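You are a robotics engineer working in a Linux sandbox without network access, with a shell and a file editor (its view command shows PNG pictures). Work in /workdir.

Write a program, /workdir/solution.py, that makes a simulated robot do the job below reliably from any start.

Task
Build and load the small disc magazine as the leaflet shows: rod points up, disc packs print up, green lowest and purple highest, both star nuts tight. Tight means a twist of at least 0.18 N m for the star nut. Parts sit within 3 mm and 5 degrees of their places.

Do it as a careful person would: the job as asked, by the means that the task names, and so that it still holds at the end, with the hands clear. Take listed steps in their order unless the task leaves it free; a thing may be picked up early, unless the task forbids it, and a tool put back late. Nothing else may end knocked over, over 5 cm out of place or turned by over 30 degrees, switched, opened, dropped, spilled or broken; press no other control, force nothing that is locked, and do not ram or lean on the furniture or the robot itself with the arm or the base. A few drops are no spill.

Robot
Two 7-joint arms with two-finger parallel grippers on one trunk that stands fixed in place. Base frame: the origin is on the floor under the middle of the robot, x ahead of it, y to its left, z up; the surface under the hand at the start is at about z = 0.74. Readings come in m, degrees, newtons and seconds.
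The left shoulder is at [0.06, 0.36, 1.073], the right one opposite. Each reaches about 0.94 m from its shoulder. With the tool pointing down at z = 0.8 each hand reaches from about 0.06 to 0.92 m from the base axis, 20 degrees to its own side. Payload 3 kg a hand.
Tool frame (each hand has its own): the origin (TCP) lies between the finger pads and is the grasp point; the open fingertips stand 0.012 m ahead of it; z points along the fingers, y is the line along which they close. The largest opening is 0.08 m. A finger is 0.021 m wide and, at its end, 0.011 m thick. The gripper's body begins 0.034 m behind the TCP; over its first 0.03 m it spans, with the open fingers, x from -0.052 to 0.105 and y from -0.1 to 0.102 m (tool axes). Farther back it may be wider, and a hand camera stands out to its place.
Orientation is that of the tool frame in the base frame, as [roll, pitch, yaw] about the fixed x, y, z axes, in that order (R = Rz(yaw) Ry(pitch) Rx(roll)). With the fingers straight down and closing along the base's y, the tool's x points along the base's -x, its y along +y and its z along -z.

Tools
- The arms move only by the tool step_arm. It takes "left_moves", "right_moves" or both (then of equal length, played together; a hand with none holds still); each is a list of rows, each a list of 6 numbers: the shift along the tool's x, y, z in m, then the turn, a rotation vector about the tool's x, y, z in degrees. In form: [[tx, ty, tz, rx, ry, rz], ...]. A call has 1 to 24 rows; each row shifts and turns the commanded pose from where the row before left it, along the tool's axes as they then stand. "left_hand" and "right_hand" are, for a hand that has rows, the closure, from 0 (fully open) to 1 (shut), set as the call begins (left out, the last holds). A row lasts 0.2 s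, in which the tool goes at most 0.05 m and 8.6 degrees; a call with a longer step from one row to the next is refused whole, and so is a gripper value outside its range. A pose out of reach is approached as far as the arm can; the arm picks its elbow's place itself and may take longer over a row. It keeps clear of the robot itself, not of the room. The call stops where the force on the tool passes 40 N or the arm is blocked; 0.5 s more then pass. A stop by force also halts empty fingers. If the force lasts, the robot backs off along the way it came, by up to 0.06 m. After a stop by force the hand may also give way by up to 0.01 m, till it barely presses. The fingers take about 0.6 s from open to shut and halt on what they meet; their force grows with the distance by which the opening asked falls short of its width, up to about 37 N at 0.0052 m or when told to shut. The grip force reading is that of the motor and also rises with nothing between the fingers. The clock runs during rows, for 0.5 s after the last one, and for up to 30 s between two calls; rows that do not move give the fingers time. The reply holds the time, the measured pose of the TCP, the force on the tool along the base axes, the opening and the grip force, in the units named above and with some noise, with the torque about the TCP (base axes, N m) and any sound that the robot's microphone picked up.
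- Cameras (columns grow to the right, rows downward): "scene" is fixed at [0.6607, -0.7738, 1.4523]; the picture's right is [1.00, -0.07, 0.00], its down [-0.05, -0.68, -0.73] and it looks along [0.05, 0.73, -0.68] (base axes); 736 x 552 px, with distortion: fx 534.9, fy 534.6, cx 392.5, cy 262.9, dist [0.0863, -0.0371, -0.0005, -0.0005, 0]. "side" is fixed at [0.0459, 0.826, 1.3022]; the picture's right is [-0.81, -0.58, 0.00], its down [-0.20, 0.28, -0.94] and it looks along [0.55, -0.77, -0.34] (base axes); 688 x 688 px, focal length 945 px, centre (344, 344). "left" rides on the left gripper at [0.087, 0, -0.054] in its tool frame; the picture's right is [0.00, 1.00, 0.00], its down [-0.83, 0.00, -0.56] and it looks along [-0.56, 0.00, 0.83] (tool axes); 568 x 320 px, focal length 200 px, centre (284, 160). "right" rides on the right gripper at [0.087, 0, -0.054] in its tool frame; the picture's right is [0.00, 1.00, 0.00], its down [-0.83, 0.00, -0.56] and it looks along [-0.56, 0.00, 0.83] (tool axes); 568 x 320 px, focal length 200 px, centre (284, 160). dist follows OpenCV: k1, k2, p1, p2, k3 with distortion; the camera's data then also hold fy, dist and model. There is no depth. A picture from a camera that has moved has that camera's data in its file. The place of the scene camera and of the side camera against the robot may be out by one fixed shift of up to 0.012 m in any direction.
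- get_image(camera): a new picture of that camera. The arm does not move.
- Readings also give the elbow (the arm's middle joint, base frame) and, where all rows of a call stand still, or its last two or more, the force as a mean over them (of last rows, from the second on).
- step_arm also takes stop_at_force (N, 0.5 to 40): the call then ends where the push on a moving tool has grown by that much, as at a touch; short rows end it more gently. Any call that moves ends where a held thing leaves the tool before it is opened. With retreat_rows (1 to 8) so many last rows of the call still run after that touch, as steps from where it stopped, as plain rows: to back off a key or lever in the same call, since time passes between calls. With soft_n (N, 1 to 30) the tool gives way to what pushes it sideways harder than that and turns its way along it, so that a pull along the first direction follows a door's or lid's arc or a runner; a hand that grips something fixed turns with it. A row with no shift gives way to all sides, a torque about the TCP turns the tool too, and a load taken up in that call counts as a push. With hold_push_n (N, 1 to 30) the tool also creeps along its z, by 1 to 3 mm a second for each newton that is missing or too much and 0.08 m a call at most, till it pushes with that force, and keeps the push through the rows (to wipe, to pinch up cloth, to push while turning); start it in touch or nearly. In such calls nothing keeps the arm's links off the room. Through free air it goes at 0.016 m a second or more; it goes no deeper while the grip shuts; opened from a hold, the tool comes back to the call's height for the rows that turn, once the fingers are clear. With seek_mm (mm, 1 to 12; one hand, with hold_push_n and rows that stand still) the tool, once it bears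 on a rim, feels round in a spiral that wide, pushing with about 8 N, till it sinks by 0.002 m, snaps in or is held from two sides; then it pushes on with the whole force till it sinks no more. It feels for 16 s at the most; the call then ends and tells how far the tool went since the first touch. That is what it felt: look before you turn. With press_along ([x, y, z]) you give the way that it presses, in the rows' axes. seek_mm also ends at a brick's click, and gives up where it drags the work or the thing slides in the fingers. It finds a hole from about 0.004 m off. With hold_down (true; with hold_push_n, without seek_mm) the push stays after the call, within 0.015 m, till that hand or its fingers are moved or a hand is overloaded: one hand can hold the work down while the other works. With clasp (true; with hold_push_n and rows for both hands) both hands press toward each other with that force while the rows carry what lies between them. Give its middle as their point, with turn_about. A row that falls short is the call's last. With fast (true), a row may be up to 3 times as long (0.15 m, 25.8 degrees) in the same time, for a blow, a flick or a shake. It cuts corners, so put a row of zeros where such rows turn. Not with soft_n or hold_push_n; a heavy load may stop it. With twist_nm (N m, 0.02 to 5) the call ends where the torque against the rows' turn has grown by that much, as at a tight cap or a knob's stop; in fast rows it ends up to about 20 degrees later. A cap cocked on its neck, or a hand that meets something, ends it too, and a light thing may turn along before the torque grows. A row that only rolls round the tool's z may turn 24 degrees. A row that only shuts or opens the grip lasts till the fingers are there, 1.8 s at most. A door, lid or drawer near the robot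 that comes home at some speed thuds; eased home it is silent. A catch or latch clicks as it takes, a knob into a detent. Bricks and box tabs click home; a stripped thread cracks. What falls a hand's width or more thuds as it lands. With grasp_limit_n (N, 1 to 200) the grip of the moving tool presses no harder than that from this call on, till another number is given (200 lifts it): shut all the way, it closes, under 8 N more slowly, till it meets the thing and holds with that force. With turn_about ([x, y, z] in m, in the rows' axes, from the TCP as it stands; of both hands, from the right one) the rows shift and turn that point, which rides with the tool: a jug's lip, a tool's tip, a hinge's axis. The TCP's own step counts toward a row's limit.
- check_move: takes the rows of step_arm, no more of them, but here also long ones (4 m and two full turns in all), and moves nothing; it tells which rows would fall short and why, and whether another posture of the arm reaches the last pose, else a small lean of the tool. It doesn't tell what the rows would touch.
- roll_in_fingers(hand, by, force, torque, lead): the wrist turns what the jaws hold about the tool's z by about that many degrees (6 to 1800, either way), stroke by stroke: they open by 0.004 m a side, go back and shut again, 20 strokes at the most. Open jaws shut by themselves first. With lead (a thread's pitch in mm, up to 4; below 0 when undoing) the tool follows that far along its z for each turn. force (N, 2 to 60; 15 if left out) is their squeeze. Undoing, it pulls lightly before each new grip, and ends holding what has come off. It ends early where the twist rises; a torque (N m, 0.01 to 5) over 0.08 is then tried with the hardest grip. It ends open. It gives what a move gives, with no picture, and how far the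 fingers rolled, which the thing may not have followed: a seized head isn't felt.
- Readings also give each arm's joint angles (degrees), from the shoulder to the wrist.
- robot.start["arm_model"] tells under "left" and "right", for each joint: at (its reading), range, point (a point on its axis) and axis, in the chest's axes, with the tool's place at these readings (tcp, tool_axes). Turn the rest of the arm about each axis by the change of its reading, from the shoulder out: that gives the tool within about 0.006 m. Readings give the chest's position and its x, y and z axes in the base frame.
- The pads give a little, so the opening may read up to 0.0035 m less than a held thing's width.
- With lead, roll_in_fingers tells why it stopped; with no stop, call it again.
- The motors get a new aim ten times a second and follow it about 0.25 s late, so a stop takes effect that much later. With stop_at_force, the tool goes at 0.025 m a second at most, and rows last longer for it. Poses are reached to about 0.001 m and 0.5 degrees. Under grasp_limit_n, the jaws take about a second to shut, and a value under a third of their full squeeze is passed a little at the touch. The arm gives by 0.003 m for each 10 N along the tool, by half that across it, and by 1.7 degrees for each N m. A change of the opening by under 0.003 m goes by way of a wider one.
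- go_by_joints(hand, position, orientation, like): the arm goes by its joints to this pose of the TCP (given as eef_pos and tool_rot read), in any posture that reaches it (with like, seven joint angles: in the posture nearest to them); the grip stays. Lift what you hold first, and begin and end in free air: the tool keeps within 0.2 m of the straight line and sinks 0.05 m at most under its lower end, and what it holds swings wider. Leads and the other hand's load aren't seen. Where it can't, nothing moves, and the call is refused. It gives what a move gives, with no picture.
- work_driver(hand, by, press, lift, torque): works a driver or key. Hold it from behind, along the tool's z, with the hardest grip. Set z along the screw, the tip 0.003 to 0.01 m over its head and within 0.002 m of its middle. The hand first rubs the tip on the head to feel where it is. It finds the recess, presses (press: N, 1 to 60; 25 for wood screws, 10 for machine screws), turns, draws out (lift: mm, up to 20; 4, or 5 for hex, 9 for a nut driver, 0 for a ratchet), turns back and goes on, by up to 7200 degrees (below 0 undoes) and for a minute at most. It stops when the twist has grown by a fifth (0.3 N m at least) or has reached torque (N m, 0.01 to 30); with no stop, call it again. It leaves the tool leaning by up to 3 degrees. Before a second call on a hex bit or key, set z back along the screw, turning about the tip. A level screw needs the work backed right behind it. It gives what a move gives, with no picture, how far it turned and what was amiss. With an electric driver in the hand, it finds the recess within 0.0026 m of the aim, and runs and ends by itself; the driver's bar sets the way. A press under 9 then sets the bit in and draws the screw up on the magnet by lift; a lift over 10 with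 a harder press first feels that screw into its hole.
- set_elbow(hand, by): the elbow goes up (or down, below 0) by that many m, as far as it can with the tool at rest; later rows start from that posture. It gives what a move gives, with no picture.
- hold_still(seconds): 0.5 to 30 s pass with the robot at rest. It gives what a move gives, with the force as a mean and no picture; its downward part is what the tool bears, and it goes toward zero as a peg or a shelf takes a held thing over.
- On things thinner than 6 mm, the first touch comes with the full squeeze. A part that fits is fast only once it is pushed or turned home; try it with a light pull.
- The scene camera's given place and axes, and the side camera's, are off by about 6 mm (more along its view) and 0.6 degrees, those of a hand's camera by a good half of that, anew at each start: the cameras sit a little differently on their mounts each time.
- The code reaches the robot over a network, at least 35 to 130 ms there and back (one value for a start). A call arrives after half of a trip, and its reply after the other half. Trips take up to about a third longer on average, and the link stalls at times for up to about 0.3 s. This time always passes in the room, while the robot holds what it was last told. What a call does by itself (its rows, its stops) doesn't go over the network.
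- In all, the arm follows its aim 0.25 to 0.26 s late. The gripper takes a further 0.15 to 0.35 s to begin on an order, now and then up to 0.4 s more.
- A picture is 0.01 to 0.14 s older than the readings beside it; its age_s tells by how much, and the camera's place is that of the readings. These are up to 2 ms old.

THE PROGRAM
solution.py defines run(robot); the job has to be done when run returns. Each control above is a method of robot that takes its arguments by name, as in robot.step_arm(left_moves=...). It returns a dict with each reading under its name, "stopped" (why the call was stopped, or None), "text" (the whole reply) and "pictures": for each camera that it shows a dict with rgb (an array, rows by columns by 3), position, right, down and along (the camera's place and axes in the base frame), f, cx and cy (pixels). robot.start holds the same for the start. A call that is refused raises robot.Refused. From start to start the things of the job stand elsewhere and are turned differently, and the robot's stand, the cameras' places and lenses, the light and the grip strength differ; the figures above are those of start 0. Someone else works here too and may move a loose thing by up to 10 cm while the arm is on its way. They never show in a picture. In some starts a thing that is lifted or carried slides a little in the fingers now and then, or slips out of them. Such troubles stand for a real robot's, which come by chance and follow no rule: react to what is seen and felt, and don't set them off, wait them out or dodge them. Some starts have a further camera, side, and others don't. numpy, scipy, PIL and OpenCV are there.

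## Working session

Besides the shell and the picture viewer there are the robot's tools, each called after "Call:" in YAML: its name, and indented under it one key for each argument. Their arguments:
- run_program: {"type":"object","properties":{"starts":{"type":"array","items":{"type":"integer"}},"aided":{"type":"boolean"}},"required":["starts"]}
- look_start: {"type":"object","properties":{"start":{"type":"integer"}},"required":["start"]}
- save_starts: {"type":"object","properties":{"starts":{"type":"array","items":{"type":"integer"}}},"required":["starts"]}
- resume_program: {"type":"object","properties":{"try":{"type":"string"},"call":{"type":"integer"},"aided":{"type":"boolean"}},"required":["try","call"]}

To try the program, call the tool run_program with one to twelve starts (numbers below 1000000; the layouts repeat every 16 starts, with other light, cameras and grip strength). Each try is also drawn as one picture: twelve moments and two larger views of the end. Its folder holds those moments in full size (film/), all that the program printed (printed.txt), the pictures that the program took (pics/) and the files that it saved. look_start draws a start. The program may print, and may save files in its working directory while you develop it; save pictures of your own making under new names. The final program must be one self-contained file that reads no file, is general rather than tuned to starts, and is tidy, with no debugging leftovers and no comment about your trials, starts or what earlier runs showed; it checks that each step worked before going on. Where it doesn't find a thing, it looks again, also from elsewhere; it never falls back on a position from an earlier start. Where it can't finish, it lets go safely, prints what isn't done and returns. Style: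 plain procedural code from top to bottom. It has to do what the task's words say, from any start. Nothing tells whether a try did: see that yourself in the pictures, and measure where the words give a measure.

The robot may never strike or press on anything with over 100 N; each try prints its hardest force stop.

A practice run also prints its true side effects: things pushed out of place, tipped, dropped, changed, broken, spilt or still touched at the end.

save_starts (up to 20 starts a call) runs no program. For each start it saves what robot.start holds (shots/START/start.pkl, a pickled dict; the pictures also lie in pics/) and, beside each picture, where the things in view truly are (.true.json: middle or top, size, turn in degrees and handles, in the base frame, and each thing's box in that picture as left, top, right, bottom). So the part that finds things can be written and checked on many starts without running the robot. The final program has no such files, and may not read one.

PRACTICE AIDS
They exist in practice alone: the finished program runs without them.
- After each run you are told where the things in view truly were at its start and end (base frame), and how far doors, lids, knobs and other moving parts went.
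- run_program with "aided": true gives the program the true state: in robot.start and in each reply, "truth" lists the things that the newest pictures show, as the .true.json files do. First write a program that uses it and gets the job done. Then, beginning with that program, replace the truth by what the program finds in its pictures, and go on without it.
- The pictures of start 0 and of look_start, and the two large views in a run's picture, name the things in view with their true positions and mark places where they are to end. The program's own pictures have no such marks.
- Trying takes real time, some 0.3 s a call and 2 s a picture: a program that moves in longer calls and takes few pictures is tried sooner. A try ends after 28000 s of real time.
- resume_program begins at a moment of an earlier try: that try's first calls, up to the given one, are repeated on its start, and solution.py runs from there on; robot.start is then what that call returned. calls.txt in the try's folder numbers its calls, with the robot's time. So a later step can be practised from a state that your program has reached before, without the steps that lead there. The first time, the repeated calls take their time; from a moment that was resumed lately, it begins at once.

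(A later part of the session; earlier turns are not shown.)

Call:
run_program:
  starts: [236,237,238,239,240,241,242,243,244,245,246,247]

```text
start 236: the program ran to its end; ended at 1039 s after 482 calls; force stops 1, the hardest at 40 N; side effects: none; picture: runs/044_start236/film.png
truly, at the start (base frame, m): lift cylinder middle [0.65, 0.045, 0.764], turned -61.0 degrees; lift plate middle [0.833, 0.183, 0.747], turned 163.0 degrees; guide rod middle [0.72, 0.23, 0.801], turned -91.0 degrees; guide rod middle [0.719, 0.184, 0.801], turned -91.0 degrees; guide rod middle [0.718, 0.138, 0.801], turned -91.0 degrees; guide rod middle [0.717, 0.092, 0.801], turned -91.0 degrees; fine disc pack middle [0.607, -0.192, 0.747], turned 1.0 degrees; medium disc pack middle [0.588, 0.12, 0.747], turned 38.0 degrees; coarse disc pack middle [0.726, -0.166, 0.747], turned 168.0 degrees; ring plate middle [0.728, -0.243, 0.745], turned -179.0 degrees; star nut middle [0.706, -0.368, 0.749], turned -19.0 degrees; star nut middle [0.85, -0.228, 0.749], turned -121.0 degrees; rod block middle [0.718, 0.161, 0.754], turned -91.0 degrees
truly, at the end (base frame, m): lift cylinder middle [0.73, -0.03, 0.772], turned 36.0 degrees; lift plate middle [0.73, -0.03, 0.792], turned 137.0 degrees; guide rod middle [0.748, -0.005, 0.801], turned -109.0 degrees; guide rod middle [0.712, -0.005, 0.801], turned -165.0 degrees; guide rod middle [0.712, -0.056, 0.801], turned -75.0 degrees; guide rod middle [0.748, -0.056, 0.801], turned -71.0 degrees; fine disc pack middle [0.73, -0.029, 0.806], turned 17.0 degrees; medium disc pack middle [0.731, -0.03, 0.821], turned 28.0 degrees; coarse disc pack middle [0.73, -0.031, 0.836], turned -173.0 degrees; ring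 plate middle [0.731, -0.031, 0.85], turned -90.0 degrees; star nut middle [0.73, -0.082, 0.864], turned -30.0 degrees; star nut middle [0.73, 0.022, 0.864], turned -111.0 degrees
The magazine is built and loaded.

start 237: the program ran to its end; ended at 1229 s after 549 calls; force stops 0; side effects: none; picture: runs/044_start237/film.png
truly, at the start (base frame, m): lift cylinder middle [0.776, -0.183, 0.764], turned -20.0 degrees; lift plate middle [0.565, 0.045, 0.747], turned 103.0 degrees; guide rod middle [0.865, 0.274, 0.801], turned -121.0 degrees; guide rod middle [0.841, 0.235, 0.801], turned -121.0 degrees; guide rod middle [0.817, 0.195, 0.801], turned -121.0 degrees; guide rod middle [0.793, 0.156, 0.801], turned -121.0 degrees; fine disc pack middle [0.913, -0.154, 0.747], turned -57.0 degrees; medium disc pack middle [0.667, 0.098, 0.747], turned 18.0 degrees; coarse disc pack middle [0.686, -0.434, 0.747], turned -174.0 degrees; ring plate middle [0.644, -0.151, 0.745], turned -84.0 degrees; star nut middle [0.874, 0.038, 0.749], turned 24.0 degrees; star nut middle [0.815, -0.315, 0.749], turned -172.0 degrees; rod block middle [0.829, 0.215, 0.754], turned -121.0 degrees
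truly, at the end (base frame, m): lift cylinder middle [0.73, -0.03, 0.772], turned -14.0 degrees; lift plate middle [0.73, -0.03, 0.792], turned 83.0 degrees; guide rod middle [0.712, -0.056, 0.801], turned -146.0 degrees; guide rod middle [0.712, -0.005, 0.801], turned 149.0 degrees; guide rod middle [0.748, -0.056, 0.801], turned -170.0 degrees; guide rod middle [0.748, -0.005, 0.801], turned -135.0 degrees; fine disc pack middle [0.73, -0.03, 0.806], turned -163.0 degrees; medium disc pack middle [0.73, -0.031, 0.821], turned 8.0 degrees; coarse disc pack middle [0.73, -0.03, 0.836], turned -123.0 degrees; ring plate middle [0.73, -0.031, 0.85], turned -90.0 degrees; star nut middle [0.73, 0.022, 0.864], turned 117.0 degrees; star nut middle [0.73, -0.082, 0.864], turned 168.0 degrees
The purple slipped out of the fingers.
The purple is not seen where it should be.
The magazine is built and loaded.

start 238: the program ran to its end; ended at 1105 s after 513 calls; force stops 0; side effects: none; picture: runs/044_start238/film.png
truly, at the start (base frame, m): lift cylinder middle [0.596, 0.069, 0.764], turned 6.0 degrees; lift plate middle [0.585, 0.133, 0.747], turned 172.0 degrees; guide rod middle [0.808, 0.332, 0.801], turned -77.0 degrees; guide rod middle [0.819, 0.287, 0.801], turned -77.0 degrees; guide rod middle [0.829, 0.242, 0.801], turned -77.0 degrees; guide rod middle [0.84, 0.197, 0.801], turned -77.0 degrees; fine disc pack middle [0.608, -0.149, 0.747], turned 88.0 degrees; medium disc pack middle [0.813, 0.032, 0.747], turned -176.0 degrees; coarse disc pack middle [0.622, 0.006, 0.747], turned -89.0 degrees; ring plate middle [0.748, -0.217, 0.745], turned 10.0 degrees; star nut middle [0.624, -0.254, 0.749], turned -120.0 degrees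; star nut middle [0.818, -0.099, 0.749], turned -42.0 degrees; rod block middle [0.824, 0.265, 0.754], turned -77.0 degrees
truly, at the end (base frame, m): lift cylinder middle [0.73, 0.02, 0.772], turned 15.0 degrees; lift plate middle [0.731, 0.02, 0.792], turned 176.0 degrees; guide rod middle [0.748, 0.045, 0.801], turned -100.0 degrees; guide rod middle [0.748, -0.006, 0.801], turned -115.0 degrees; guide rod middle [0.712, 0.045, 0.801], turned -161.0 degrees; guide rod middle [0.712, -0.006, 0.801], turned -110.0 degrees; fine disc pack middle [0.73, 0.02, 0.806], turned 104.0 degrees; medium disc pack middle [0.73, 0.02, 0.821], turned -66.0 degrees; coarse disc pack middle [0.73, 0.02, 0.836], turned -38.0 degrees; ring plate middle [0.731, 0.019, 0.85], turned 90.0 degrees; star nut middle [0.73, -0.032, 0.864], turned -134.0 degrees; star nut middle [0.73, 0.072, 0.864], turned -57.0 degrees; worn disc middle [0.72, -0.8, 0.754], turned -50.0 degrees; rod block middle [0.824, 0.265, 0.754], turned -77.0 degrees
The nut 2 is not seen where it should be.
The magazine is built and loaded.

start 239: the program ran to its end; ended at 1340 s after 595 calls; force stops 0; side effects: none; picture: runs/044_start239/film.png
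truly, at the start (base frame, m): lift cylinder middle [0.942, 0.304, 0.764], turned 125.0 degrees; lift plate middle [0.589, 0.289, 0.747], turned -140.0 degrees; guide rod middle [0.805, 0.376, 0.801], turned -92.0 degrees; guide rod middle [0.803, 0.33, 0.801], turned -92.0 degrees; guide rod middle [0.801, 0.284, 0.801], turned -92.0 degrees; guide rod middle [0.8, 0.238, 0.801], turned -92.0 degrees; fine disc pack middle [0.586, -0.24, 0.747], turned 61.0 degrees; medium disc pack middle [0.932, -0.226, 0.747], turned 172.0 degrees; coarse disc pack middle [0.745, -0.353, 0.747], turned 94.0 degrees; ring plate middle [0.772, -0.159, 0.745], turned -67.0 degrees; star nut middle [0.809, 0.025, 0.749], turned -65.0 degrees; star nut middle [0.606, -0.006, 0.749], turned 163.0 degrees
truly, at the end (base frame, m): lift cylinder middle [0.73, 0.07, 0.772], turned -141.0 degrees; lift plate middle [0.73, 0.07, 0.792], turned 160.0 degrees; guide rod middle [0.712, 0.095, 0.801], turned 174.0 degrees; guide rod middle [0.748, 0.095, 0.801], turned -110.0 degrees; guide rod middle [0.748, 0.044, 0.801], turned -135.0 degrees; guide rod middle [0.712, 0.044, 0.801], turned -84.0 degrees; fine disc pack middle [0.73, 0.07, 0.806], turned 81.0 degrees; medium disc pack middle [0.73, 0.069, 0.821], turned 72.0 degrees; coarse disc pack middle [0.731, 0.069, 0.836], turned 134.0 degrees; ring plate middle [0.73, 0.07, 0.85], turned -90.0 degrees; star nut middle [0.73, 0.018, 0.864], turned -62.0 degrees; star nut middle [0.73, 0.122, 0.864], turned -179.0 degrees; worn disc middle [0.72, -0.75, 0.754], turned -50.0 degrees; rod block middle [0.802, 0.307, 0.754], turned -92.0 degrees
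The cylinder slipped out of the fingers.
The red lies a little off.
The nut 2 is not seen where it should be.
The magazine is built and loaded.

start 240: the program ran to its end; ended at 1003 s after 464 calls; force stops 0; side effects: none; picture: runs/044_start240/film.png
truly, at the start (base frame, m): lift cylinder middle [0.653, 0.13, 0.764], turned 120.0 degrees; lift plate middle [0.643, 0.06, 0.747], turned -76.0 degrees; guide rod middle [0.795, 0.247, 0.801], turned -53.0 degrees; guide rod middle [0.822, 0.21, 0.801], turned -53.0 degrees; guide rod middle [0.85, 0.174, 0.801], turned -53.0 degrees; guide rod middle [0.878, 0.137, 0.801], turned -53.0 degrees; fine disc pack middle [0.66, -0.191, 0.747], turned -25.0 degrees; medium disc pack middle [0.787, -0.256, 0.747], turned -148.0 degrees; coarse disc pack middle [0.693, -0.297, 0.747], turned -18.0 degrees; ring plate middle [0.757, -0.409, 0.745], turned 160.0 degrees; star nut middle [0.747, -0.152, 0.749], turned -12.0 degrees; star nut middle [0.867, -0.063, 0.749], turned -118.0 degrees; rod block middle [0.836, 0.192, 0.754], turned -53.0 degrees
truly, at the end (base frame, m): lift cylinder middle [0.73, -0.03, 0.772], turned 120.0 degrees; lift plate middle [0.73, -0.03, 0.792], turned -81.0 degrees; guide rod middle [0.748, -0.004, 0.801], turned -75.0 degrees; guide rod middle [0.748, -0.055, 0.801], turned -110.0 degrees; guide rod middle [0.712, -0.004, 0.801], turned -170.0 degrees; guide rod middle [0.712, -0.055, 0.801], turned -90.0 degrees; fine disc pack middle [0.729, -0.029, 0.806], turned -5.0 degrees; medium disc pack middle [0.73, -0.03, 0.821], turned -123.0 degrees; coarse disc pack middle [0.73, -0.03, 0.836], turned 12.0 degrees; ring plate middle [0.73, -0.029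, 0.85], turned -90.0 degrees; star nut middle [0.73, -0.082, 0.864], turned -61.0 degrees; star nut middle [0.73, 0.022, 0.864], turned -75.0 degrees
The magazine is built and loaded.

start 241: the program ran to its end; ended at 1084 s after 514 calls; force stops 0; side effects: none; picture: runs/044_start241/film.png
truly, at the start (base frame, m): lift cylinder middle [0.836, 0.159, 0.764], turned 126.0 degrees; lift plate middle [0.899, 0.305, 0.747], turned -134.0 degrees; guide rod middle [0.784, 0.485, 0.801], turned -88.0 degrees; guide rod middle [0.786, 0.439, 0.801], turned -88.0 degrees; guide rod middle [0.788, 0.393, 0.801], turned -88.0 degrees; guide rod middle [0.79, 0.347, 0.801], turned -88.0 degrees; fine disc pack middle [0.68, -0.105, 0.747], turned -168.0 degrees; medium disc pack middle [0.615, 0.209, 0.747], turned 50.0 degrees; coarse disc pack middle [0.665, 0.026, 0.747], turned -57.0 degrees; ring plate middle [0.819, -0.057, 0.745], turned 86.0 degrees; star nut middle [0.893, 0.152, 0.749], turned 23.0 degrees; star nut middle [0.661, 0.121, 0.749], turned 128.0 degrees; rod block middle [0.787, 0.416, 0.754], turned -88.0 degrees
truly, at the end (base frame, m): lift cylinder middle [0.73, 0.169, 0.772], turned 48.0 degrees; lift plate middle [0.73, 0.169, 0.792], turned 126.0 degrees; guide rod middle [0.712, 0.144, 0.801], turned -100.0 degrees; guide rod middle [0.748, 0.144, 0.801], turned -141.0 degrees; guide rod middle [0.748, 0.195, 0.801], turned -105.0 degrees; guide rod middle [0.712, 0.195, 0.801], turned -174.0 degrees; fine disc pack middle [0.73, 0.169, 0.806], turned -168.0 degrees; medium disc pack middle [0.73, 0.169, 0.821], turned 25.0 degrees; coarse disc pack middle [0.73, 0.169, 0.836], turned -62.0 degrees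; ring plate middle [0.731, 0.17, 0.85], turned 90.0 degrees; star nut middle [0.73, 0.222, 0.864], turned -37.0 degrees; star nut middle [0.73, 0.118, 0.864], turned 39.0 degrees; worn disc middle [0.72, -0.65, 0.754], turned -50.0 degrees; rod block middle [0.787, 0.416, 0.754], turned -88.0 degrees; new disc middle [0.75, -0.84, 0.848], turned -90.0 degrees
The magazine is built and loaded.

start 242: the program ran to its end; ended at 1067 s after 504 calls; force stops 0; side effects: none; picture: runs/044_start242/film.png
truly, at the start (base frame, m): lift cylinder middle [0.564, 0.291, 0.764], turned 27.0 degrees; lift plate middle [0.689, 0.35, 0.747], turned 100.0 degrees; guide rod middle [0.797, 0.382, 0.801], turned -84.0 degrees; guide rod middle [0.802, 0.336, 0.801], turned -84.0 degrees; guide rod middle [0.806, 0.29, 0.801], turned -84.0 degrees; guide rod middle [0.811, 0.244, 0.801], turned -84.0 degrees; fine disc pack middle [0.667, -0.045, 0.747], turned -142.0 degrees; medium disc pack middle [0.644, 0.115, 0.747], turned -62.0 degrees; coarse disc pack middle [0.861, -0.24, 0.747], turned -141.0 degrees; ring plate middle [0.657, -0.346, 0.745], turned -109.0 degrees; star nut middle [0.716, 0.248, 0.749], turned 51.0 degrees; star nut middle [0.603, 0.044, 0.749], turned 131.0 degrees
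truly, at the end (base frame, m): lift cylinder middle [0.73, 0.07, 0.772], turned -35.0 degrees; lift plate middle [0.73, 0.07, 0.792], turned 69.0 degrees; guide rod middle [0.712, 0.095, 0.801], turned -174.0 degrees; guide rod middle [0.712, 0.044, 0.801], turned -80.0 degrees; guide rod middle [0.748, 0.044, 0.801], turned -130.0 degrees; guide rod middle [0.748, 0.095, 0.801], turned -95.0 degrees; fine disc pack middle [0.73, 0.069, 0.806], turned -122.0 degrees; medium disc pack middle [0.73, 0.07, 0.821], turned -121.0 degrees; coarse disc pack middle [0.73, 0.072, 0.836], turned -91.0 degrees; ring plate middle [0.73, 0.07, 0.85], turned -90.0 degrees; star nut middle [0.73, 0.018, 0.864], turned 5.0 degrees; star nut middle [0.73, 0.122, 0.864], turned 62.0 degrees; worn disc middle [0.72, -0.75, 0.754], turned -50.0 degrees; rod block middle [0.804, 0.313, 0.754], turned -84.0 degrees
The plate is not seen where it should be.
The magazine is built and loaded.

start 243: the program ran to its end; ended at 1117 s after 496 calls; force stops 0; side effects: none; picture: runs/044_start243/film.png
truly, at the start (base frame, m): lift cylinder middle [0.666, 0.201, 0.764], turned -70.0 degrees; lift plate middle [0.615, -0.084, 0.747], turned 40.0 degrees; guide rod middle [0.78, 0.278, 0.801], turned -64.0 degrees; guide rod middle [0.8, 0.236, 0.801], turned -64.0 degrees; guide rod middle [0.82, 0.195, 0.801], turned -64.0 degrees; guide rod middle [0.84, 0.153, 0.801], turned -64.0 degrees; fine disc pack middle [0.628, -0.198, 0.747], turned -172.0 degrees; medium disc pack middle [0.735, -0.328, 0.747], turned -122.0 degrees; coarse disc pack middle [0.849, -0.463, 0.747], turned 134.0 degrees; ring plate middle [0.864, -0.126, 0.745], turned -2.0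 degrees; star nut middle [0.772, -0.235, 0.749], turned 44.0 degrees; star nut middle [0.59, -0.396, 0.749], turned -123.0 degrees
truly, at the end (base frame, m): lift cylinder middle [0.73, -0.03, 0.772], turned -76.0 degrees; lift plate middle [0.73, -0.03, 0.792], turned 95.0 degrees; guide rod middle [0.748, -0.056, 0.801], turned -170.0 degrees; guide rod middle [0.748, -0.005, 0.801], turned -85.0 degrees; guide rod middle [0.712, -0.005, 0.801], turned -141.0 degrees; guide rod middle [0.712, -0.056, 0.801], turned -65.0 degrees; fine disc pack middle [0.731, -0.03, 0.806], turned -152.0 degrees; medium disc pack middle [0.731, -0.031, 0.821], turned -88.0 degrees; coarse disc pack middle [0.731, -0.029, 0.836], turned -166.0 degrees; ring plate middle [0.731, -0.031, 0.85], turned 90.0 degrees; star nut middle [0.73, -0.082, 0.864], turned 24.0 degrees; star nut middle [0.73, 0.022, 0.864], turned -123.0 degrees
The red slipped out of the fingers.
The magazine is built and loaded.

start 244: the program ran to its end; ended at 1304 s after 561 calls; force stops 0; side effects: none; picture: runs/044_start244/film.png
truly, at the start (base frame, m): lift cylinder middle [0.599, -0.017, 0.764], turned 139.0 degrees; lift plate middle [0.805, 0.005, 0.747], turned 128.0 degrees; guide rod middle [0.702, 0.355, 0.801], turned -82.0 degrees; guide rod middle [0.709, 0.309, 0.801], turned -82.0 degrees; guide rod middle [0.716, 0.264, 0.801], turned -82.0 degrees; guide rod middle [0.722, 0.218, 0.801], turned -82.0 degrees; fine disc pack middle [0.648, -0.104, 0.747], turned 100.0 degrees; medium disc pack middle [0.654, 0.125, 0.747], turned 71.0 degrees; coarse disc pack middle [0.627, -0.232, 0.747], turned -11.0 degrees; ring plate middle [0.806, -0.177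, 0.745], turned 101.0 degrees; star nut middle [0.9, 0.094, 0.749], turned 54.0 degrees; star nut middle [0.797, 0.079, 0.749], turned -143.0 degrees; rod block middle [0.712, 0.286, 0.754], turned -82.0 degrees
truly, at the end (base frame, m): lift cylinder middle [0.73, 0.069, 0.772], turned 156.0 degrees; lift plate middle [0.731, 0.069, 0.792], turned -160.0 degrees; guide rod middle [0.748, 0.044, 0.801], turned -125.0 degrees; guide rod middle [0.712, 0.044, 0.801], turned -75.0 degrees; guide rod middle [0.712, 0.095, 0.801], turned -165.0 degrees; guide rod middle [0.748, 0.095, 0.801], turned -90.0 degrees; fine disc pack middle [0.73, 0.069, 0.806], turned 106.0 degrees; medium disc pack middle [0.73, 0.07, 0.821], turned -4.0 degrees; coarse disc pack middle [0.732, 0.071, 0.836], turned 14.0 degrees; ring plate middle [0.73, 0.069, 0.85], turned 90.0 degrees; star nut middle [0.73, 0.122, 0.864], turned 37.0 degrees; star nut middle [0.73, 0.018, 0.864], turned 145.0 degrees; rod block middle [0.712, 0.286, 0.754], turned -82.0 degrees; worn disc middle [0.72, -0.75, 0.754], turned -50.0 degrees
The ring slipped out of the fingers.
The magazine is built and loaded.

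start 245: the program ran to its end; ended at 997 s after 457 calls; force stops 0; side effects: none; picture: runs/044_start245/film.png
truly, at the start (base frame, m): lift cylinder middle [0.569, 0.0, 0.764], turned -112.0 degrees; lift plate middle [0.676, 0.235, 0.747], turned 7.0 degrees; guide rod middle [0.885, 0.366, 0.801], turned -120.0 degrees; guide rod middle [0.863, 0.326, 0.801], turned -120.0 degrees; guide rod middle [0.84, 0.287, 0.801], turned -120.0 degrees; guide rod middle [0.817, 0.247, 0.801], turned -120.0 degrees; fine disc pack middle [0.592, -0.268, 0.747], turned 141.0 degrees; medium disc pack middle [0.562, 0.188, 0.747], turned 134.0 degrees; coarse disc pack middle [0.823, -0.063, 0.747], turned 98.0 degrees; ring plate middle [0.652, -0.033, 0.745], turned 103.0 degrees; star nut middle [0.618, 0.111, 0.749], turned -114.0 degrees; star nut middle [0.795, -0.158, 0.749], turned -108.0 degrees
truly, at the end (base frame, m): lift cylinder middle [0.73, 0.07, 0.772], turned -98.0 degrees; lift plate middle [0.731, 0.07, 0.792], turned -4.0 degrees; guide rod middle [0.712, 0.044, 0.801], turned -155.0 degrees; guide rod middle [0.712, 0.095, 0.801], turned 140.0 degrees; guide rod middle [0.748, 0.044, 0.801], turned -160.0 degrees; guide rod middle [0.748, 0.095, 0.801], turned -135.0 degrees; fine disc pack middle [0.73, 0.07, 0.806], turned 166.0 degrees; medium disc pack middle [0.731, 0.069, 0.821], turned 120.0 degrees; coarse disc pack middle [0.73, 0.071, 0.836], turned 134.0 degrees; ring plate middle [0.731, 0.07, 0.85], turned 90.0 degrees; star nut middle [0.73, 0.122, 0.864], turned 172.0 degrees; star nut middle [0.73, 0.018, 0.864], turned -128.0 degrees; worn disc middle [0.72, -0.75, 0.754], turned -50.0 degrees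; rod block middle [0.851, 0.306, 0.754], turned -120.0 degrees
The block is not seen where it should be.
The magazine is built and loaded.

start 246: the program ran to its end; ended at 1082 s after 487 calls; force stops 0; side effects: none; picture: runs/044_start246/film.png
truly, at the start (base frame, m): lift cylinder middle [0.764, 0.231, 0.764], turned 173.0 degrees; lift plate middle [0.717, 0.138, 0.747], turned 137.0 degrees; guide rod middle [0.855, 0.226, 0.801], turned -97.0 degrees; guide rod middle [0.85, 0.18, 0.801], turned -97.0 degrees; guide rod middle [0.845, 0.135, 0.801], turned -97.0 degrees; guide rod middle [0.84, 0.089, 0.801], turned -97.0 degrees; fine disc pack middle [0.738, -0.33, 0.747], turned 120.0 degrees; medium disc pack middle [0.664, -0.306, 0.747], turned -90.0 degrees; coarse disc pack middle [0.722, -0.422, 0.747], turned 60.0 degrees; ring plate middle [0.654, -0.138, 0.745], turned -64.0 degrees; star nut middle [0.811, -0.142, 0.749], turned -73.0 degrees; star nut middle [0.752, -0.166, 0.749], turned 88.0 degrees
truly, at the end (base frame, m): lift cylinder middle [0.73, -0.031, 0.772], turned 156.0 degrees; lift plate middle [0.73, -0.031, 0.792], turned 84.0 degrees; guide rod middle [0.748, -0.005, 0.801], turned -130.0 degrees; guide rod middle [0.748, -0.056, 0.801], turned -14.0 degrees; guide rod middle [0.712, -0.005, 0.801], turned 140.0 degrees; guide rod middle [0.712, -0.056, 0.801], turned -116.0 degrees; fine disc pack middle [0.731, -0.031, 0.806], turned 155.0 degrees; medium disc pack middle [0.73, -0.03, 0.821], turned -59.0 degrees; coarse disc pack middle [0.73, -0.03, 0.836], turned 101.0 degrees; ring plate middle [0.73, -0.031, 0.85], turned -90.0 degrees; star nut middle [0.73, 0.022, 0.864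], turned -142.0 degrees; star nut middle [0.73, -0.082, 0.864], turned 31.0 degrees
The plate is not seen where it should be.
The magazine is built and loaded.

start 247: the program ran to its end; ended at 963 s after 440 calls; force stops 0; side effects: none; picture: runs/044_start247/film.png
truly, at the start (base frame, m): lift cylinder middle [0.798, -0.074, 0.764], turned -152.0 degrees; lift plate middle [0.718, 0.069, 0.747], turned -56.0 degrees; guide rod middle [0.84, 0.168, 0.801], turned -97.0 degrees; guide rod middle [0.834, 0.122, 0.801], turned -97.0 degrees; guide rod middle [0.828, 0.077, 0.801], turned -97.0 degrees; guide rod middle [0.822, 0.031, 0.801], turned -97.0 degrees; fine disc pack middle [0.634, -0.084, 0.747], turned 1.0 degrees; medium disc pack middle [0.839, -0.342, 0.747], turned -15.0 degrees; coarse disc pack middle [0.612, -0.314, 0.747], turned 24.0 degrees; ring plate middle [0.67, -0.539, 0.745], turned 139.0 degrees; star nut middle [0.692, -0.346, 0.749], turned 53.0 degrees; star nut middle [0.791, -0.416, 0.749], turned 50.0 degrees; rod block middle [0.831, 0.099, 0.754], turned -97.0 degrees
truly, at the end (base frame, m): lift cylinder middle [0.73, -0.13, 0.772], turned -78.0 degrees; lift plate middle [0.73, -0.13, 0.792], turned -32.0 degrees; guide rod middle [0.712, -0.105, 0.801], turned -12.0 degrees; guide rod middle [0.748, -0.105, 0.801], turned -70.0 degrees; guide rod middle [0.712, -0.156, 0.801], turned -90.0 degrees; guide rod middle [0.748, -0.156, 0.801], turned -39.0 degrees; fine disc pack middle [0.73, -0.129, 0.806], turned 71.0 degrees; medium disc pack middle [0.731, -0.129, 0.821], turned 17.0 degrees; coarse disc pack middle [0.729, -0.129, 0.836], turned 54.0 degrees; ring plate middle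 [0.73, -0.13, 0.85], turned -90.0 degrees; star nut middle [0.73, -0.078, 0.864], turned 47.0 degrees; star nut middle [0.73, -0.182, 0.864], turned 40.0 degrees; vane block middle [0.635, 0.84, 0.75], turned -90.0 degrees
The plate slipped out of the fingers.
The magazine is built and loaded.
```

```bash
cd /workdir && cmp solution.py final.py && echo same && cp solution.py safe_v6.py && wc -l solution.py && grep -n "DBG\|truth\|open(" solution.py | head; ls runs | tail -5; cat endsheet.py; cat midsheet.py
```

```text
same
1802 solution.py
044_start243
044_start244
044_start245
044_start246
044_start247
import glob,cv2,numpy as np,sys
tiles=[]
for d in sorted(glob.glob('runs/%s_start*'%sys.argv[1])):
    f=sorted(glob.glob(d+'/pics/*.png'),key=lambda f:int(f.split('/')[-1].split('_')[0]))[-1]
    im=cv2.imread(f)[20:300,124:444];im=cv2.resize(im,None,fx=1.25,fy=1.25,interpolation=cv2.INTER_CUBIC)
    cv2.putText(im,d[-3:],(5,20),0,.7,(0,255,255),2);tiles.append(im)
while len(tiles)%4:tiles.append(tiles[0]*0)
cv2.imwrite('v/ends_%s.png'%sys.argv[1],np.vstack([np.hstack(tiles[i:i+4]) for i in range(0,len(tiles),4)]))
"""for each try: the picture taken after each pack was seated"""
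import sys
from up import *
rows=[]
for d in sorted(glob.glob('runs/%s_start*'%sys.argv[1])):
    run=d.split('/')[1];F=sorted(pics(run),key=lambda f:int(f.split('/')[-1].split('_')[0]))
    lf=prog.pics if hasattr(prog,'pics') else None
    import up
    up.pics=lambda r,F=F:F
    begin(run);base=state['things']['base'];best={}
    for f in F[16:]:
        v=pview(f);eye=lens(v)[0]
        if norm(v['tool'][:2,3]-base[:2,3])>.06 or v['tool'][2,3]<.9:continue
        for k in PACKS:
            seat=base@upright(0,0,SEATING[k][0]);c=project(v,carried(seat,[(0,0,.015)]))[0]
            if not(40<c[0]<528 and 40<c[1]<280):continue
            x,y=np.mgrid[-.02:.02:12j,-.02:.02:12j];px=project(v,carried(seat,np.dstack([x,y,x*0+.015])))
            share=colour_masks(v,sample(v['rgb'],px))[k].mean()
            s=matches(k,seat,v,2)[-1]+share
            if share>.3 and s>best.get(k,(0,))[0]:best[k]=s,cv2.resize(cv2.getRectSubPix(v['raw'],(110,110),(float(c[0]),float(c[1]))),(250,250),interpolation=cv2.INTER_CUBIC)
    t=np.hstack([best.get(k,(0,np.zeros((250,250,3),np.uint8)))[1] for k in PACKS[:2]]);cv2.putText(t,d[-3:],(5,20),0,.7,(255,255,0),2);rows.append(t)
    import importlib;up.pics=pics
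while len(rows)%3:rows.append(rows[0]*0)
cv2.imwrite('v/mid_%s.png'%sys.argv[1],np.vstack([np.hstack(rows[i:i+3]) for i in range(0,len(rows),3)])[...,::-1])
```

```bash
cd /workdir && timeout 400 python endsheet.py 044 && ls -la v/ends_044.png
```

```text
-rw-r--r-- 1 agent agent 2400468 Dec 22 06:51 v/ends_044.png
```

View /workdir/v/ends_044.png

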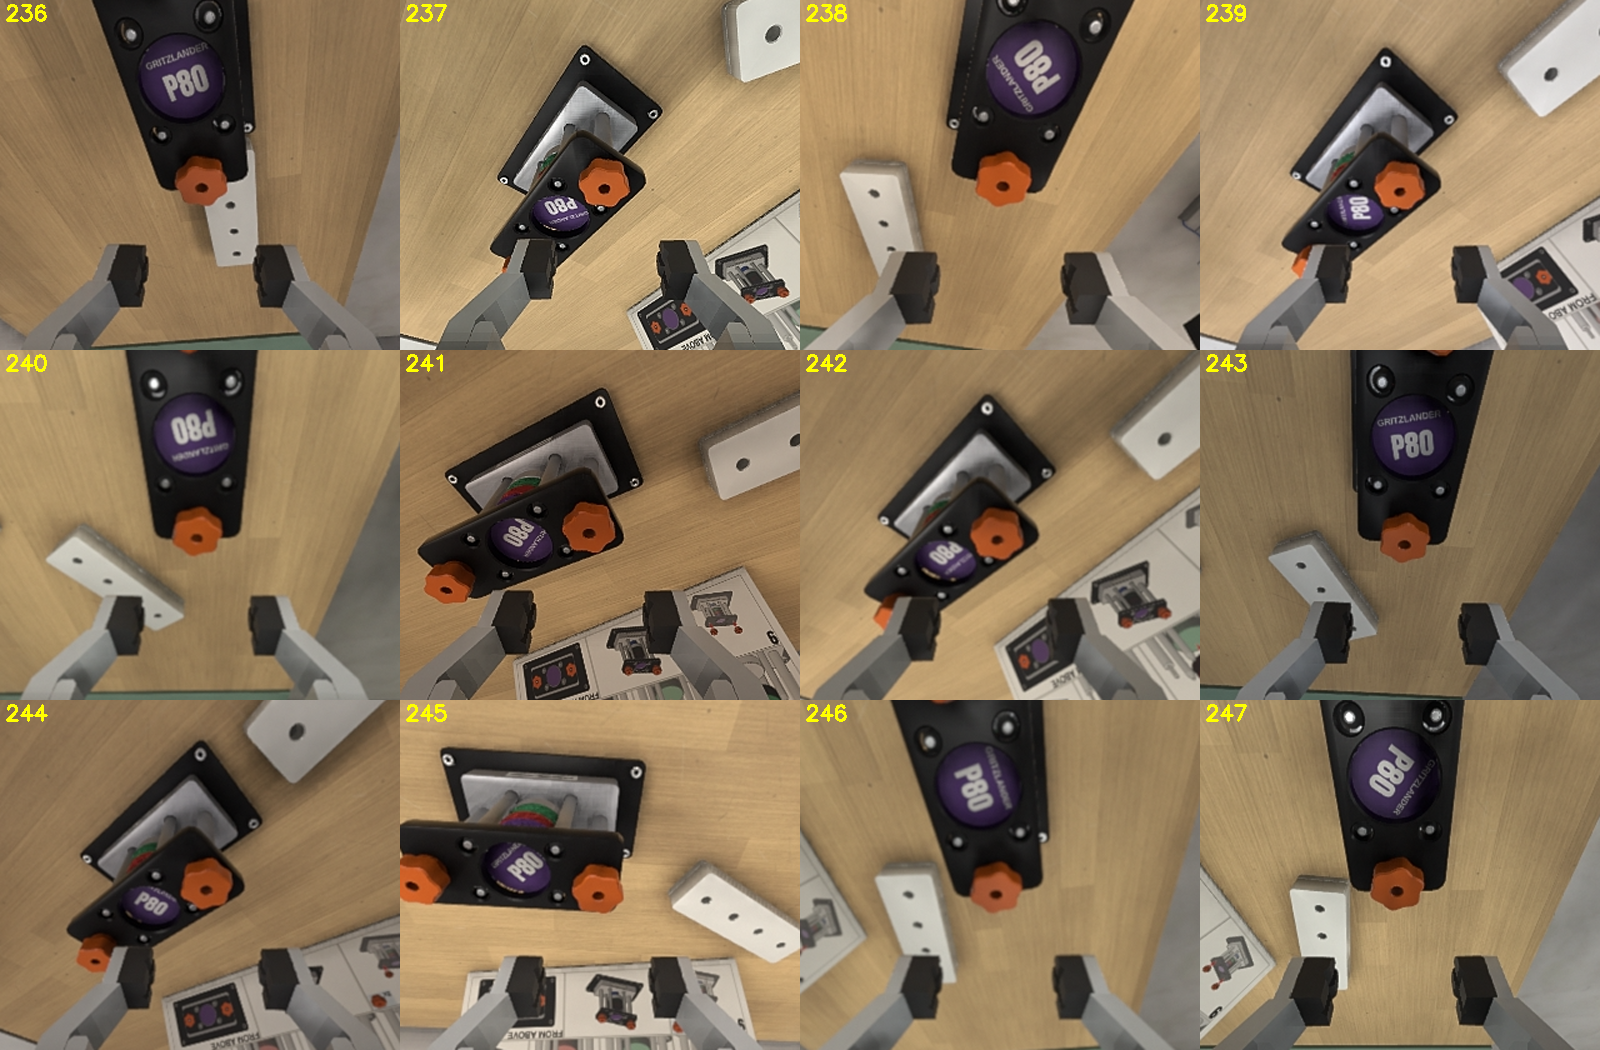

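```bash
cd /workdir && nproc && (timeout 560 python midsheet.py 043 > /tmp/m43.log 2>&1 & timeout 560 python midsheet.py 044 > /tmp/m44.log 2>&1; wait); tail -3 /tmp/m43.log /tmp/m44.log; ls -la v/mid_04*
```

```text
2
tail: option used in invalid context -- 3
ls: cannot access 'v/mid_04*': No such file or directory
```

```bash
cd /workdir && cat /tmp/m43.log /tmp/m44.log; cat up.py | head -60; ls runs/044_start236/pics | wc -l; ls runs/044_start236; (OMP_NUM_THREADS=1 OPENBLAS_NUM_THREADS=1 nohup python midsheet.py 043 > /tmp/m43.log 2>&1 &) ; (OMP_NUM_THREADS=1 OPENBLAS_NUM_THREADS=1 nohup python midsheet.py 044 > /tmp/m44.log 2>&1 &) ; sleep 1
```

```text
"""views and state rebuilt from the pictures of an unaided try"""
from rp import *
import json,os
CAM=np.eye(4);CAM[:3,:3]=np.c_[[0,1,0],unit(np.array([-.83,0,-.56])),unit(np.array([-.56,0,.83]))];CAM[:3,3]=.087,0,-.054
def pics(run):return sorted(f[:-5] for f in glob.glob('runs/%s/pics/*.json'%run) if f[-9:-5] in('left','ight') and '/000_' not in f)
def pview(f,width=.08):
    p=json.load(open(f+'.json'));p['rgb']=cv2.imread(f+'.png')[...,::-1].copy();h=f.split('_')[-1]
    C=np.eye(4);C[:3,:3]=Rotation.from_matrix(np.c_[p['right'],p['down'],p['along']]).as_matrix();C[:3,3]=p['position'];T=C@inv(CAM)
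    state['reading']={h+'_width':width,h+'_eef_pos':T[:3,3],h+'_tool_rot':Rotation.from_matrix(T[:3,:3]).as_euler('xyz',degrees=True)}
    v=as_view(h,p);v['raw']=p['rgb'];v['tool']=T;return v
def begin(run):
    F=pics(run);it=iter(F);state.clear()
    state.update({"robot":types.SimpleNamespace(start=pickle.load(open('shots/0/start.pkl','rb'))),"bases":{},"fitted":{},"missing":{},"held":None,"in block":set(BLOCK_HOLES),"shifted":set(),"failed":[],"dragged":[]})
    lf=prog.look_from;prog.look_from=lambda *a:pview(next(it));prog.print=lambda *a:None
    find_everything();prog.look_from=lf;del prog.print
    return F
def byno(F,n):return [f for f in F if int(f.split('/')[-1].split('_')[0])==n][0]
168
calls.txt
film
film.png
pics
printed.txt
solution.py
```

```bash
cd /workdir && for s in runs/043_start* runs/044_start*; do echo "== $s: $(tail -n 2 $s/printed.txt | tr '\n' '|' | cut -c1-200)"; done; cat runs/044_start236/printed.txt | head -60; grep -n -i "stop\|force" runs/044_start236/calls.txt | grep -v stop_at_force | head
```

```text
== runs/043_start224: The rod 3 slipped out of the fingers.|The magazine is built and loaded.|
== runs/043_start225: The magazine is built and loaded.|
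== runs/043_start226: The cylinder is not seen where it should be.|The magazine is built and loaded.|
== runs/043_start227: The plate slipped out of the fingers.|The magazine is built and loaded.|
== runs/043_start228: The purple is not seen where it should be.|The magazine is built and loaded.|
== runs/043_start229: The ring slipped out of the fingers.|The magazine is built and loaded.|
== runs/043_start230: The purple is not seen where it should be.|The magazine is built and loaded.|
== runs/043_start231: The red is not seen where it should be.|The magazine is built and loaded.|
== runs/043_start232: The red slipped out of the fingers.|The magazine is built and loaded.|
== runs/043_start233: The magazine is built and loaded.|
== runs/043_start234: The left arm was stopped: stopped in row 2 (left hand): the held thing left the tool; the commanded pose is now the measured one|The magazine is built and loaded.|
== runs/043_start235: The ring slipped out of the fingers.|The magazine is built and loaded.|
== runs/044_start236: The magazine is built and loaded.|
== runs/044_start237: The purple is not seen where it should be.|The magazine is built and loaded.|
== runs/044_start238: The nut 2 is not seen where it should be.|The magazine is built and loaded.|
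== runs/044_start239: The nut 2 is not seen where it should be.|The magazine is built and loaded.|
== runs/044_start240: The magazine is built and loaded.|
== runs/044_start241: The magazine is built and loaded.|
== runs/044_start242: The plate is not seen where it should be.|The magazine is built and loaded.|
== runs/044_start243: The red slipped out of the fingers.|The magazine is built and loaded.|
== runs/044_start244: The ring slipped out of the fingers.|The magazine is built and loaded.|
== runs/044_start245: The block is not seen where it should be.|The magazine is built and loaded.|
== runs/044_start246: The plate is not seen where it should be.|The magazine is built and loaded.|
== runs/044_start247: The plate slipped out of the fingers.|The magazine is built and loaded.|
The magazine is built and loaded.
```

```bash
cd /workdir && wc -l runs/044_start236/calls.txt && head -5 runs/044_start236/calls.txt | cut -c1-300; grep -n -i "stopp" runs/044_start236/calls.txt | cut -c1-300 | head -20; grep -n "stopped" solution.py; grep -n "^def " solution.py | wc -l
```

```text
482 runs/044_start236/calls.txt
1 2.2 s step_arm
2 2.3 s get_image
3 4.3 s step_arm
4 6.9 s step_arm
5 7.0 s get_image
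685:        stopped = call("step_arm", **{hand + "_moves": rows[first:first + 24]}, **options)["stopped"]
687:        if stopped and "stop_at_force" not in options:
688:            raise Mishap("The %s arm was stopped: %s" % (hand, stopped))
689:        if stopped:
156
```

View /workdir/runs/044_start236/film.png

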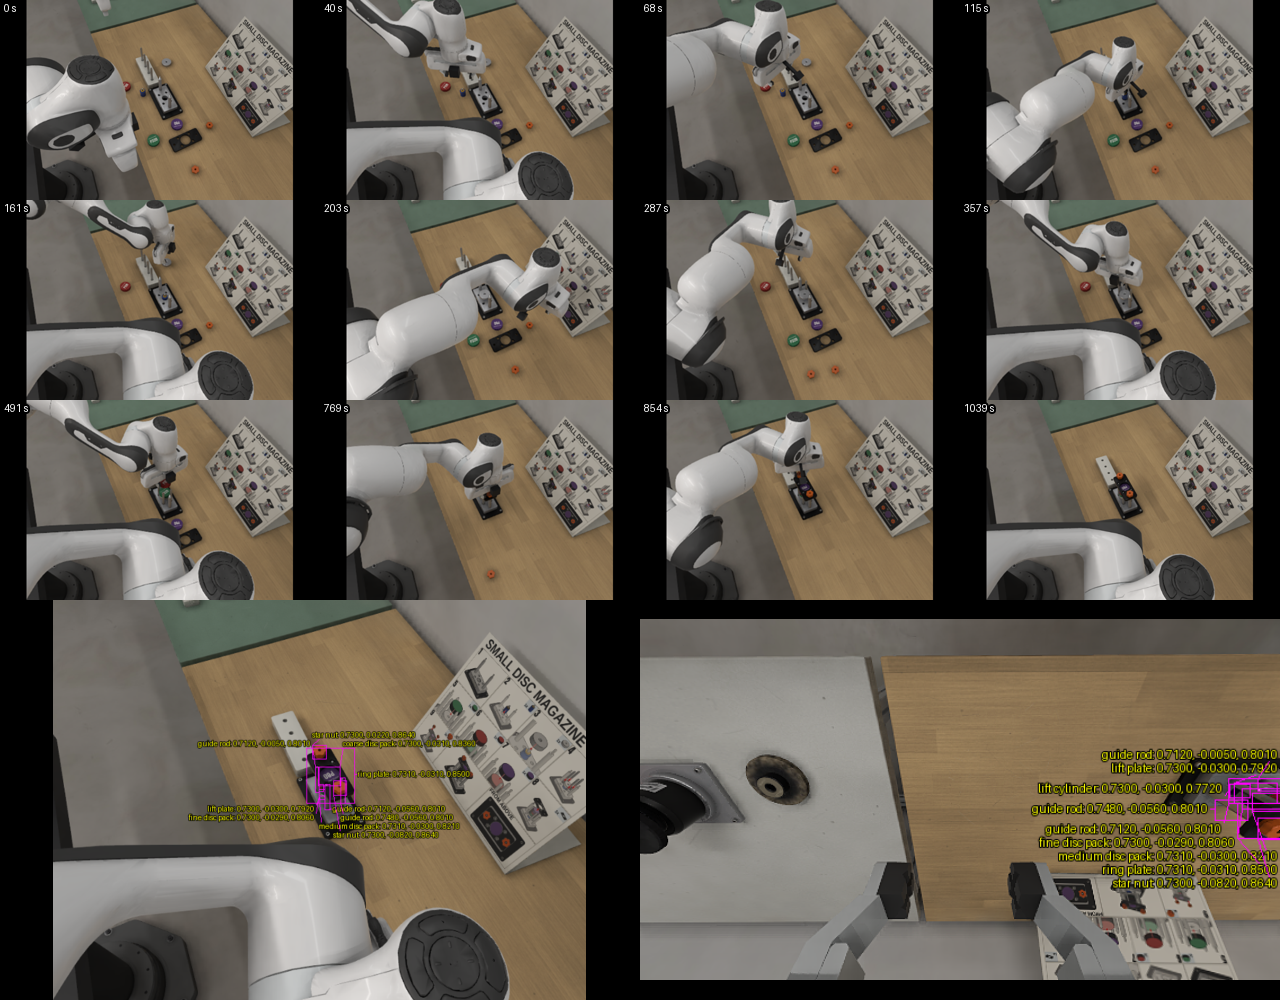

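```bash
cd /workdir && sed -n 640,800p solution.py; grep -n 'call("' solution.py
```

```text
def spaced(way, step, angle):
    """The way of poses in even steps of at most that length and angle."""
    change = np.diff(way, axis=0)
    effort = np.maximum(norm(change[:, :3], axis=1) / step, (norm(change[:, 3:5], axis=1) + np.abs(change[:, 5])) / angle)
    effort = np.r_[0, np.cumsum(effort + 1e-9)]
    marks = np.linspace(0, effort[-1], int(effort[-1]) + 2)
    return np.column_stack([np.interp(marks, effort, column) for column in way.T])


def line(hand, goal, bends=(None, None)):
    """Poses along a line from the tool to the goal, bent inward where that would be out of reach.
    The bends are level vectors that draw it aside from its two ends, as in a Bezier curve."""
    way, along = np.linspace(pose_of(hand), as_poses(hand, goal), 60), np.linspace(0, 1, 60)
    for bend, near, chord in zip(bends, (1 - along, along), way[[-1, 0], :2] - way[[0, -1], :2]):
        if bend:
            way[:, :2] += np.outer(near ** 2 * (1 - near), 3 * np.array(bend) - chord)
    spare = min(0.02, *spare_reach(hand, as_tools(way[[0, -1]]))) - 0.002
    way[1:-1, :3] = within_reach(hand, as_tools(way[1:-1]), spare)[:, :3, 3]
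    return way


def as_rows(way):
    tools = as_tools(way)
    steps = inv(tools[:-1]) @ tools[1:]
    return np.c_[steps[:, :3, 3], Rotation.from_matrix(steps[:, :3, :3]).as_rotvec(degrees=True)].tolist()


def reachable(legs):
    """Whether the arms can make up to four moves in turn, each given as (hand, tool frame)."""
    poses, rows = {hand: pose_of(hand) for hand in HANDS}, {hand: [] for hand in HANDS}
    for hand, goal in legs:
        way = np.linspace(poses[hand], as_poses(hand, goal), 7)
        poses[hand] = way[-1]
        rows[hand] += as_rows(way)
        rows[OTHER[hand]] += [STILL] * 6
    text = call("check_move", left_moves=rows["left"], right_moves=rows["right"])["text"]
    return "fall short" not in text


def follow(hand, way, step, rest=2, **options):
    """Moves the tool along a way of poses. True if it touched something while feeling for it."""
    rows = as_rows(spaced(way, step, min(8, 300 * step))) + [STILL] * rest
    for first in range(0, len(rows), 24):
        stopped = call("step_arm", **{hand + "_moves": rows[first:first + 24]}, **options)["stopped"]
        check_hold()
        if stopped and "stop_at_force" not in options:
            raise Mishap("The %s arm was stopped: %s" % (hand, stopped))
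        if stopped:
            return True
    return False


def move(hand, goal, step=0.04, rest=2, **options):
    return follow(hand, line(hand, goal), step, rest, **options)


def feel_to(hand, goal, force, step=0.005):
    """Moves the tool gently to the goal, or till it touches something. True if it touched."""
    return move(hand, goal, step, 0, stop_at_force=force)


def settle(hand, tool, point=(0, 0, 0), tolerance=0.0003):
    """Works off the error that a move leaves, so that a point riding with the tool is where that frame would put it."""
    for gain in (1, 0.7, 0.7, 0.7, 0.7):
        now = pose_of(hand)
        error = as_poses(hand, tool) - now
        if np.abs(error[3:]).max() < 0.45:
            error = np.r_[(carried(tool, [point]) - carried(tool_of(hand), [point]))[0], 0, 0, 0]
            if np.hypot(*error[:2]) < tolerance and abs(error[2]) < 0.0008:
                return
        if norm(error[:3]) > 0.015:
            raise Mishap("The %s arm fell short of its aim." % hand)
        if follow(hand, np.array([now, now + gain * error]), 0.04, stop_at_force=8):
            return


def set_jaws(hand, width):
    call("step_arm", **{hand + "_moves": [STILL], hand + "_hand": float(np.clip(1 - width / OPEN, 0, 1))})


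def rise(hand, z=TRAVEL_HEIGHT):
    """Lifts the tool straight up, slowly at first."""
    if tool_of(hand)[2, 3] < z - 0.02:
        move(hand, shifted(tool_of(hand), 0.02 * UP), 0.007, 0)
        move(hand, within_reach(hand, at_height(tool_of(hand), z), 0), 0.025, 1)


def twisted(hand):
    """Whether the arm has wound itself into a posture in which its joints have little travel left."""
    first, _, third, _, fifth, sixth, _ = reading(hand, "joint angles")
    return max(abs(first), abs(third), abs(fifth)) > 85 or sixth < 0


def park(hand):
    """Takes the hand to its own side, high over the table, and the arm back to its first posture."""
    goal = upright(0.6, 0.52 * HANDS[hand], 1.05) @ DOWN
    if norm((tool_of(hand) - goal)[:3, 3]) > 0.03:
        rise(hand)
        move(hand, goal, rest=0)
    if norm((tool_of(hand) - goal)[:3, 3]) > 0.03 or twisted(hand):
        try:
            call("go_by_joints", hand=hand, position=goal[:3, 3].tolist(), orientation=[180, 0, 180],
                 like=state["robot"].start[hand + "_joint angles"])
        except state["robot"].Refused as refusal:
            print("The %s arm keeps its posture." % hand, refusal)


def make_way(hand, goal):
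    """Parks the other hand if it is near the goal of this one, or near the middle."""
    other = OTHER[hand]
    if HANDS[other] * (tool_of(other) - goal)[1, 3] < 0.45 or HANDS[other] * tool_of(other)[1, 3] < 0.25:
        park(other)


def look_from(hand, goal):
    """Goes over everything on the table to a pose high above it, opens the fingers and takes a picture."""
    rise(hand, min(goal[2, 3], TRAVEL_HEIGHT))
    if twisted(hand):
        park(hand)
    make_way(hand, goal)
    move(hand, within_reach(hand, goal, 0.005), **{hand + "_hand": 0.0})
    return look(hand)


def check_slide():
    """Looks whether the held part has slid down in the fingers, and notes how it is held now."""
    held = state["held"]
    tool, view = tool_of(held["hand"]), look(held["hand"])
    frames = shifted(tool @ held["frame"], np.outer(np.arange(0.001, -0.022, -0.001), UP))
    evidence = np.array([level_evidence(held["name"], frame, view) for frame in frames])
    if evidence.max() > max(1.8, 1.4 * evidence[:3].max()):
        held["frame"] = squared(inv(tool) @ frames[evidence.argmax()])


def low_way(way, prisms):
    """A way for the held part, raised no higher than it takes to clear everything, and the harm of a fall along it."""
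    held, way = state["held"], spaced(way, 0.008, 3)
    points = carried(as_tools(way) @ held["frame"], skin(kind_of(held["name"]))) - SLIDE * UP
    balls = np.concatenate([arm_balls(held["hand"], as_tools(way), held["width"]), as_balls(points, 0)], 1)
    heights = way[:, 2] + lifts_needed(np.vstack(balls), prisms).reshape(len(way), -1).max(1)
    heights = cv2.dilate(heights[None], np.ones((1, 5), np.uint8))[0]
    heights = np.minimum(np.maximum.accumulate(heights), np.maximum.accumulate(heights[::-1])[::-1])
    falls = points[..., 2].min(1) + heights - way[:, 2] - TABLE
    way[:, 2] = heights
    return way, falls.mean() + 0.5 * falls.max() - 0.6 * handiness(points.mean(1), prisms).mean() + 0.0008 * len(way)


def clear_way(goal):
    """Poses that take the held part to the goal of the tool or over it: low, and over ground where it could be picked up again."""
    hand, prisms = state["held"]["hand"], obstacles()
    bends = itertools.product((None, (-0.1, 0)), (None, (-0.08, 0), (-0.14, 0), (-0.14, 0.06), (-0.14, -0.06)))
    return min((low_way(line(hand, goal, pair), prisms) for pair in bends), key=lambda found: found[1])[0]


def carry(goal):
    """Lifts the held part and carries it over the goal of the tool, watching how it lies in the fingers."""
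    hand = state["held"]["hand"]
    rise(hand, clear_way(goal)[0, 2])
    make_way(hand, goal)
274:    return as_view(hand, call("get_image", camera=hand)["pictures"][hand])
677:    text = call("check_move", left_moves=rows["left"], right_moves=rows["right"])["text"]
685:        stopped = call("step_arm", **{hand + "_moves": rows[first:first + 24]}, **options)["stopped"]
719:    call("step_arm", **{hand + "_moves": [STILL], hand + "_hand": float(np.clip(1 - width / OPEN, 0, 1))})
743:            call("go_by_joints", hand=hand, position=goal[:3, 3].tolist(), orientation=[180, 0, 180],
1676:        twists.append(call("step_arm", **{hand + "_moves": [[0, 0, 0, 0, 0, 3]]})[hand + "_torque"][2])
1686:        text = call("roll_in_fingers", hand=held["hand"], by=1800, force=15, torque=0.25, lead=1.0)["text"]
```

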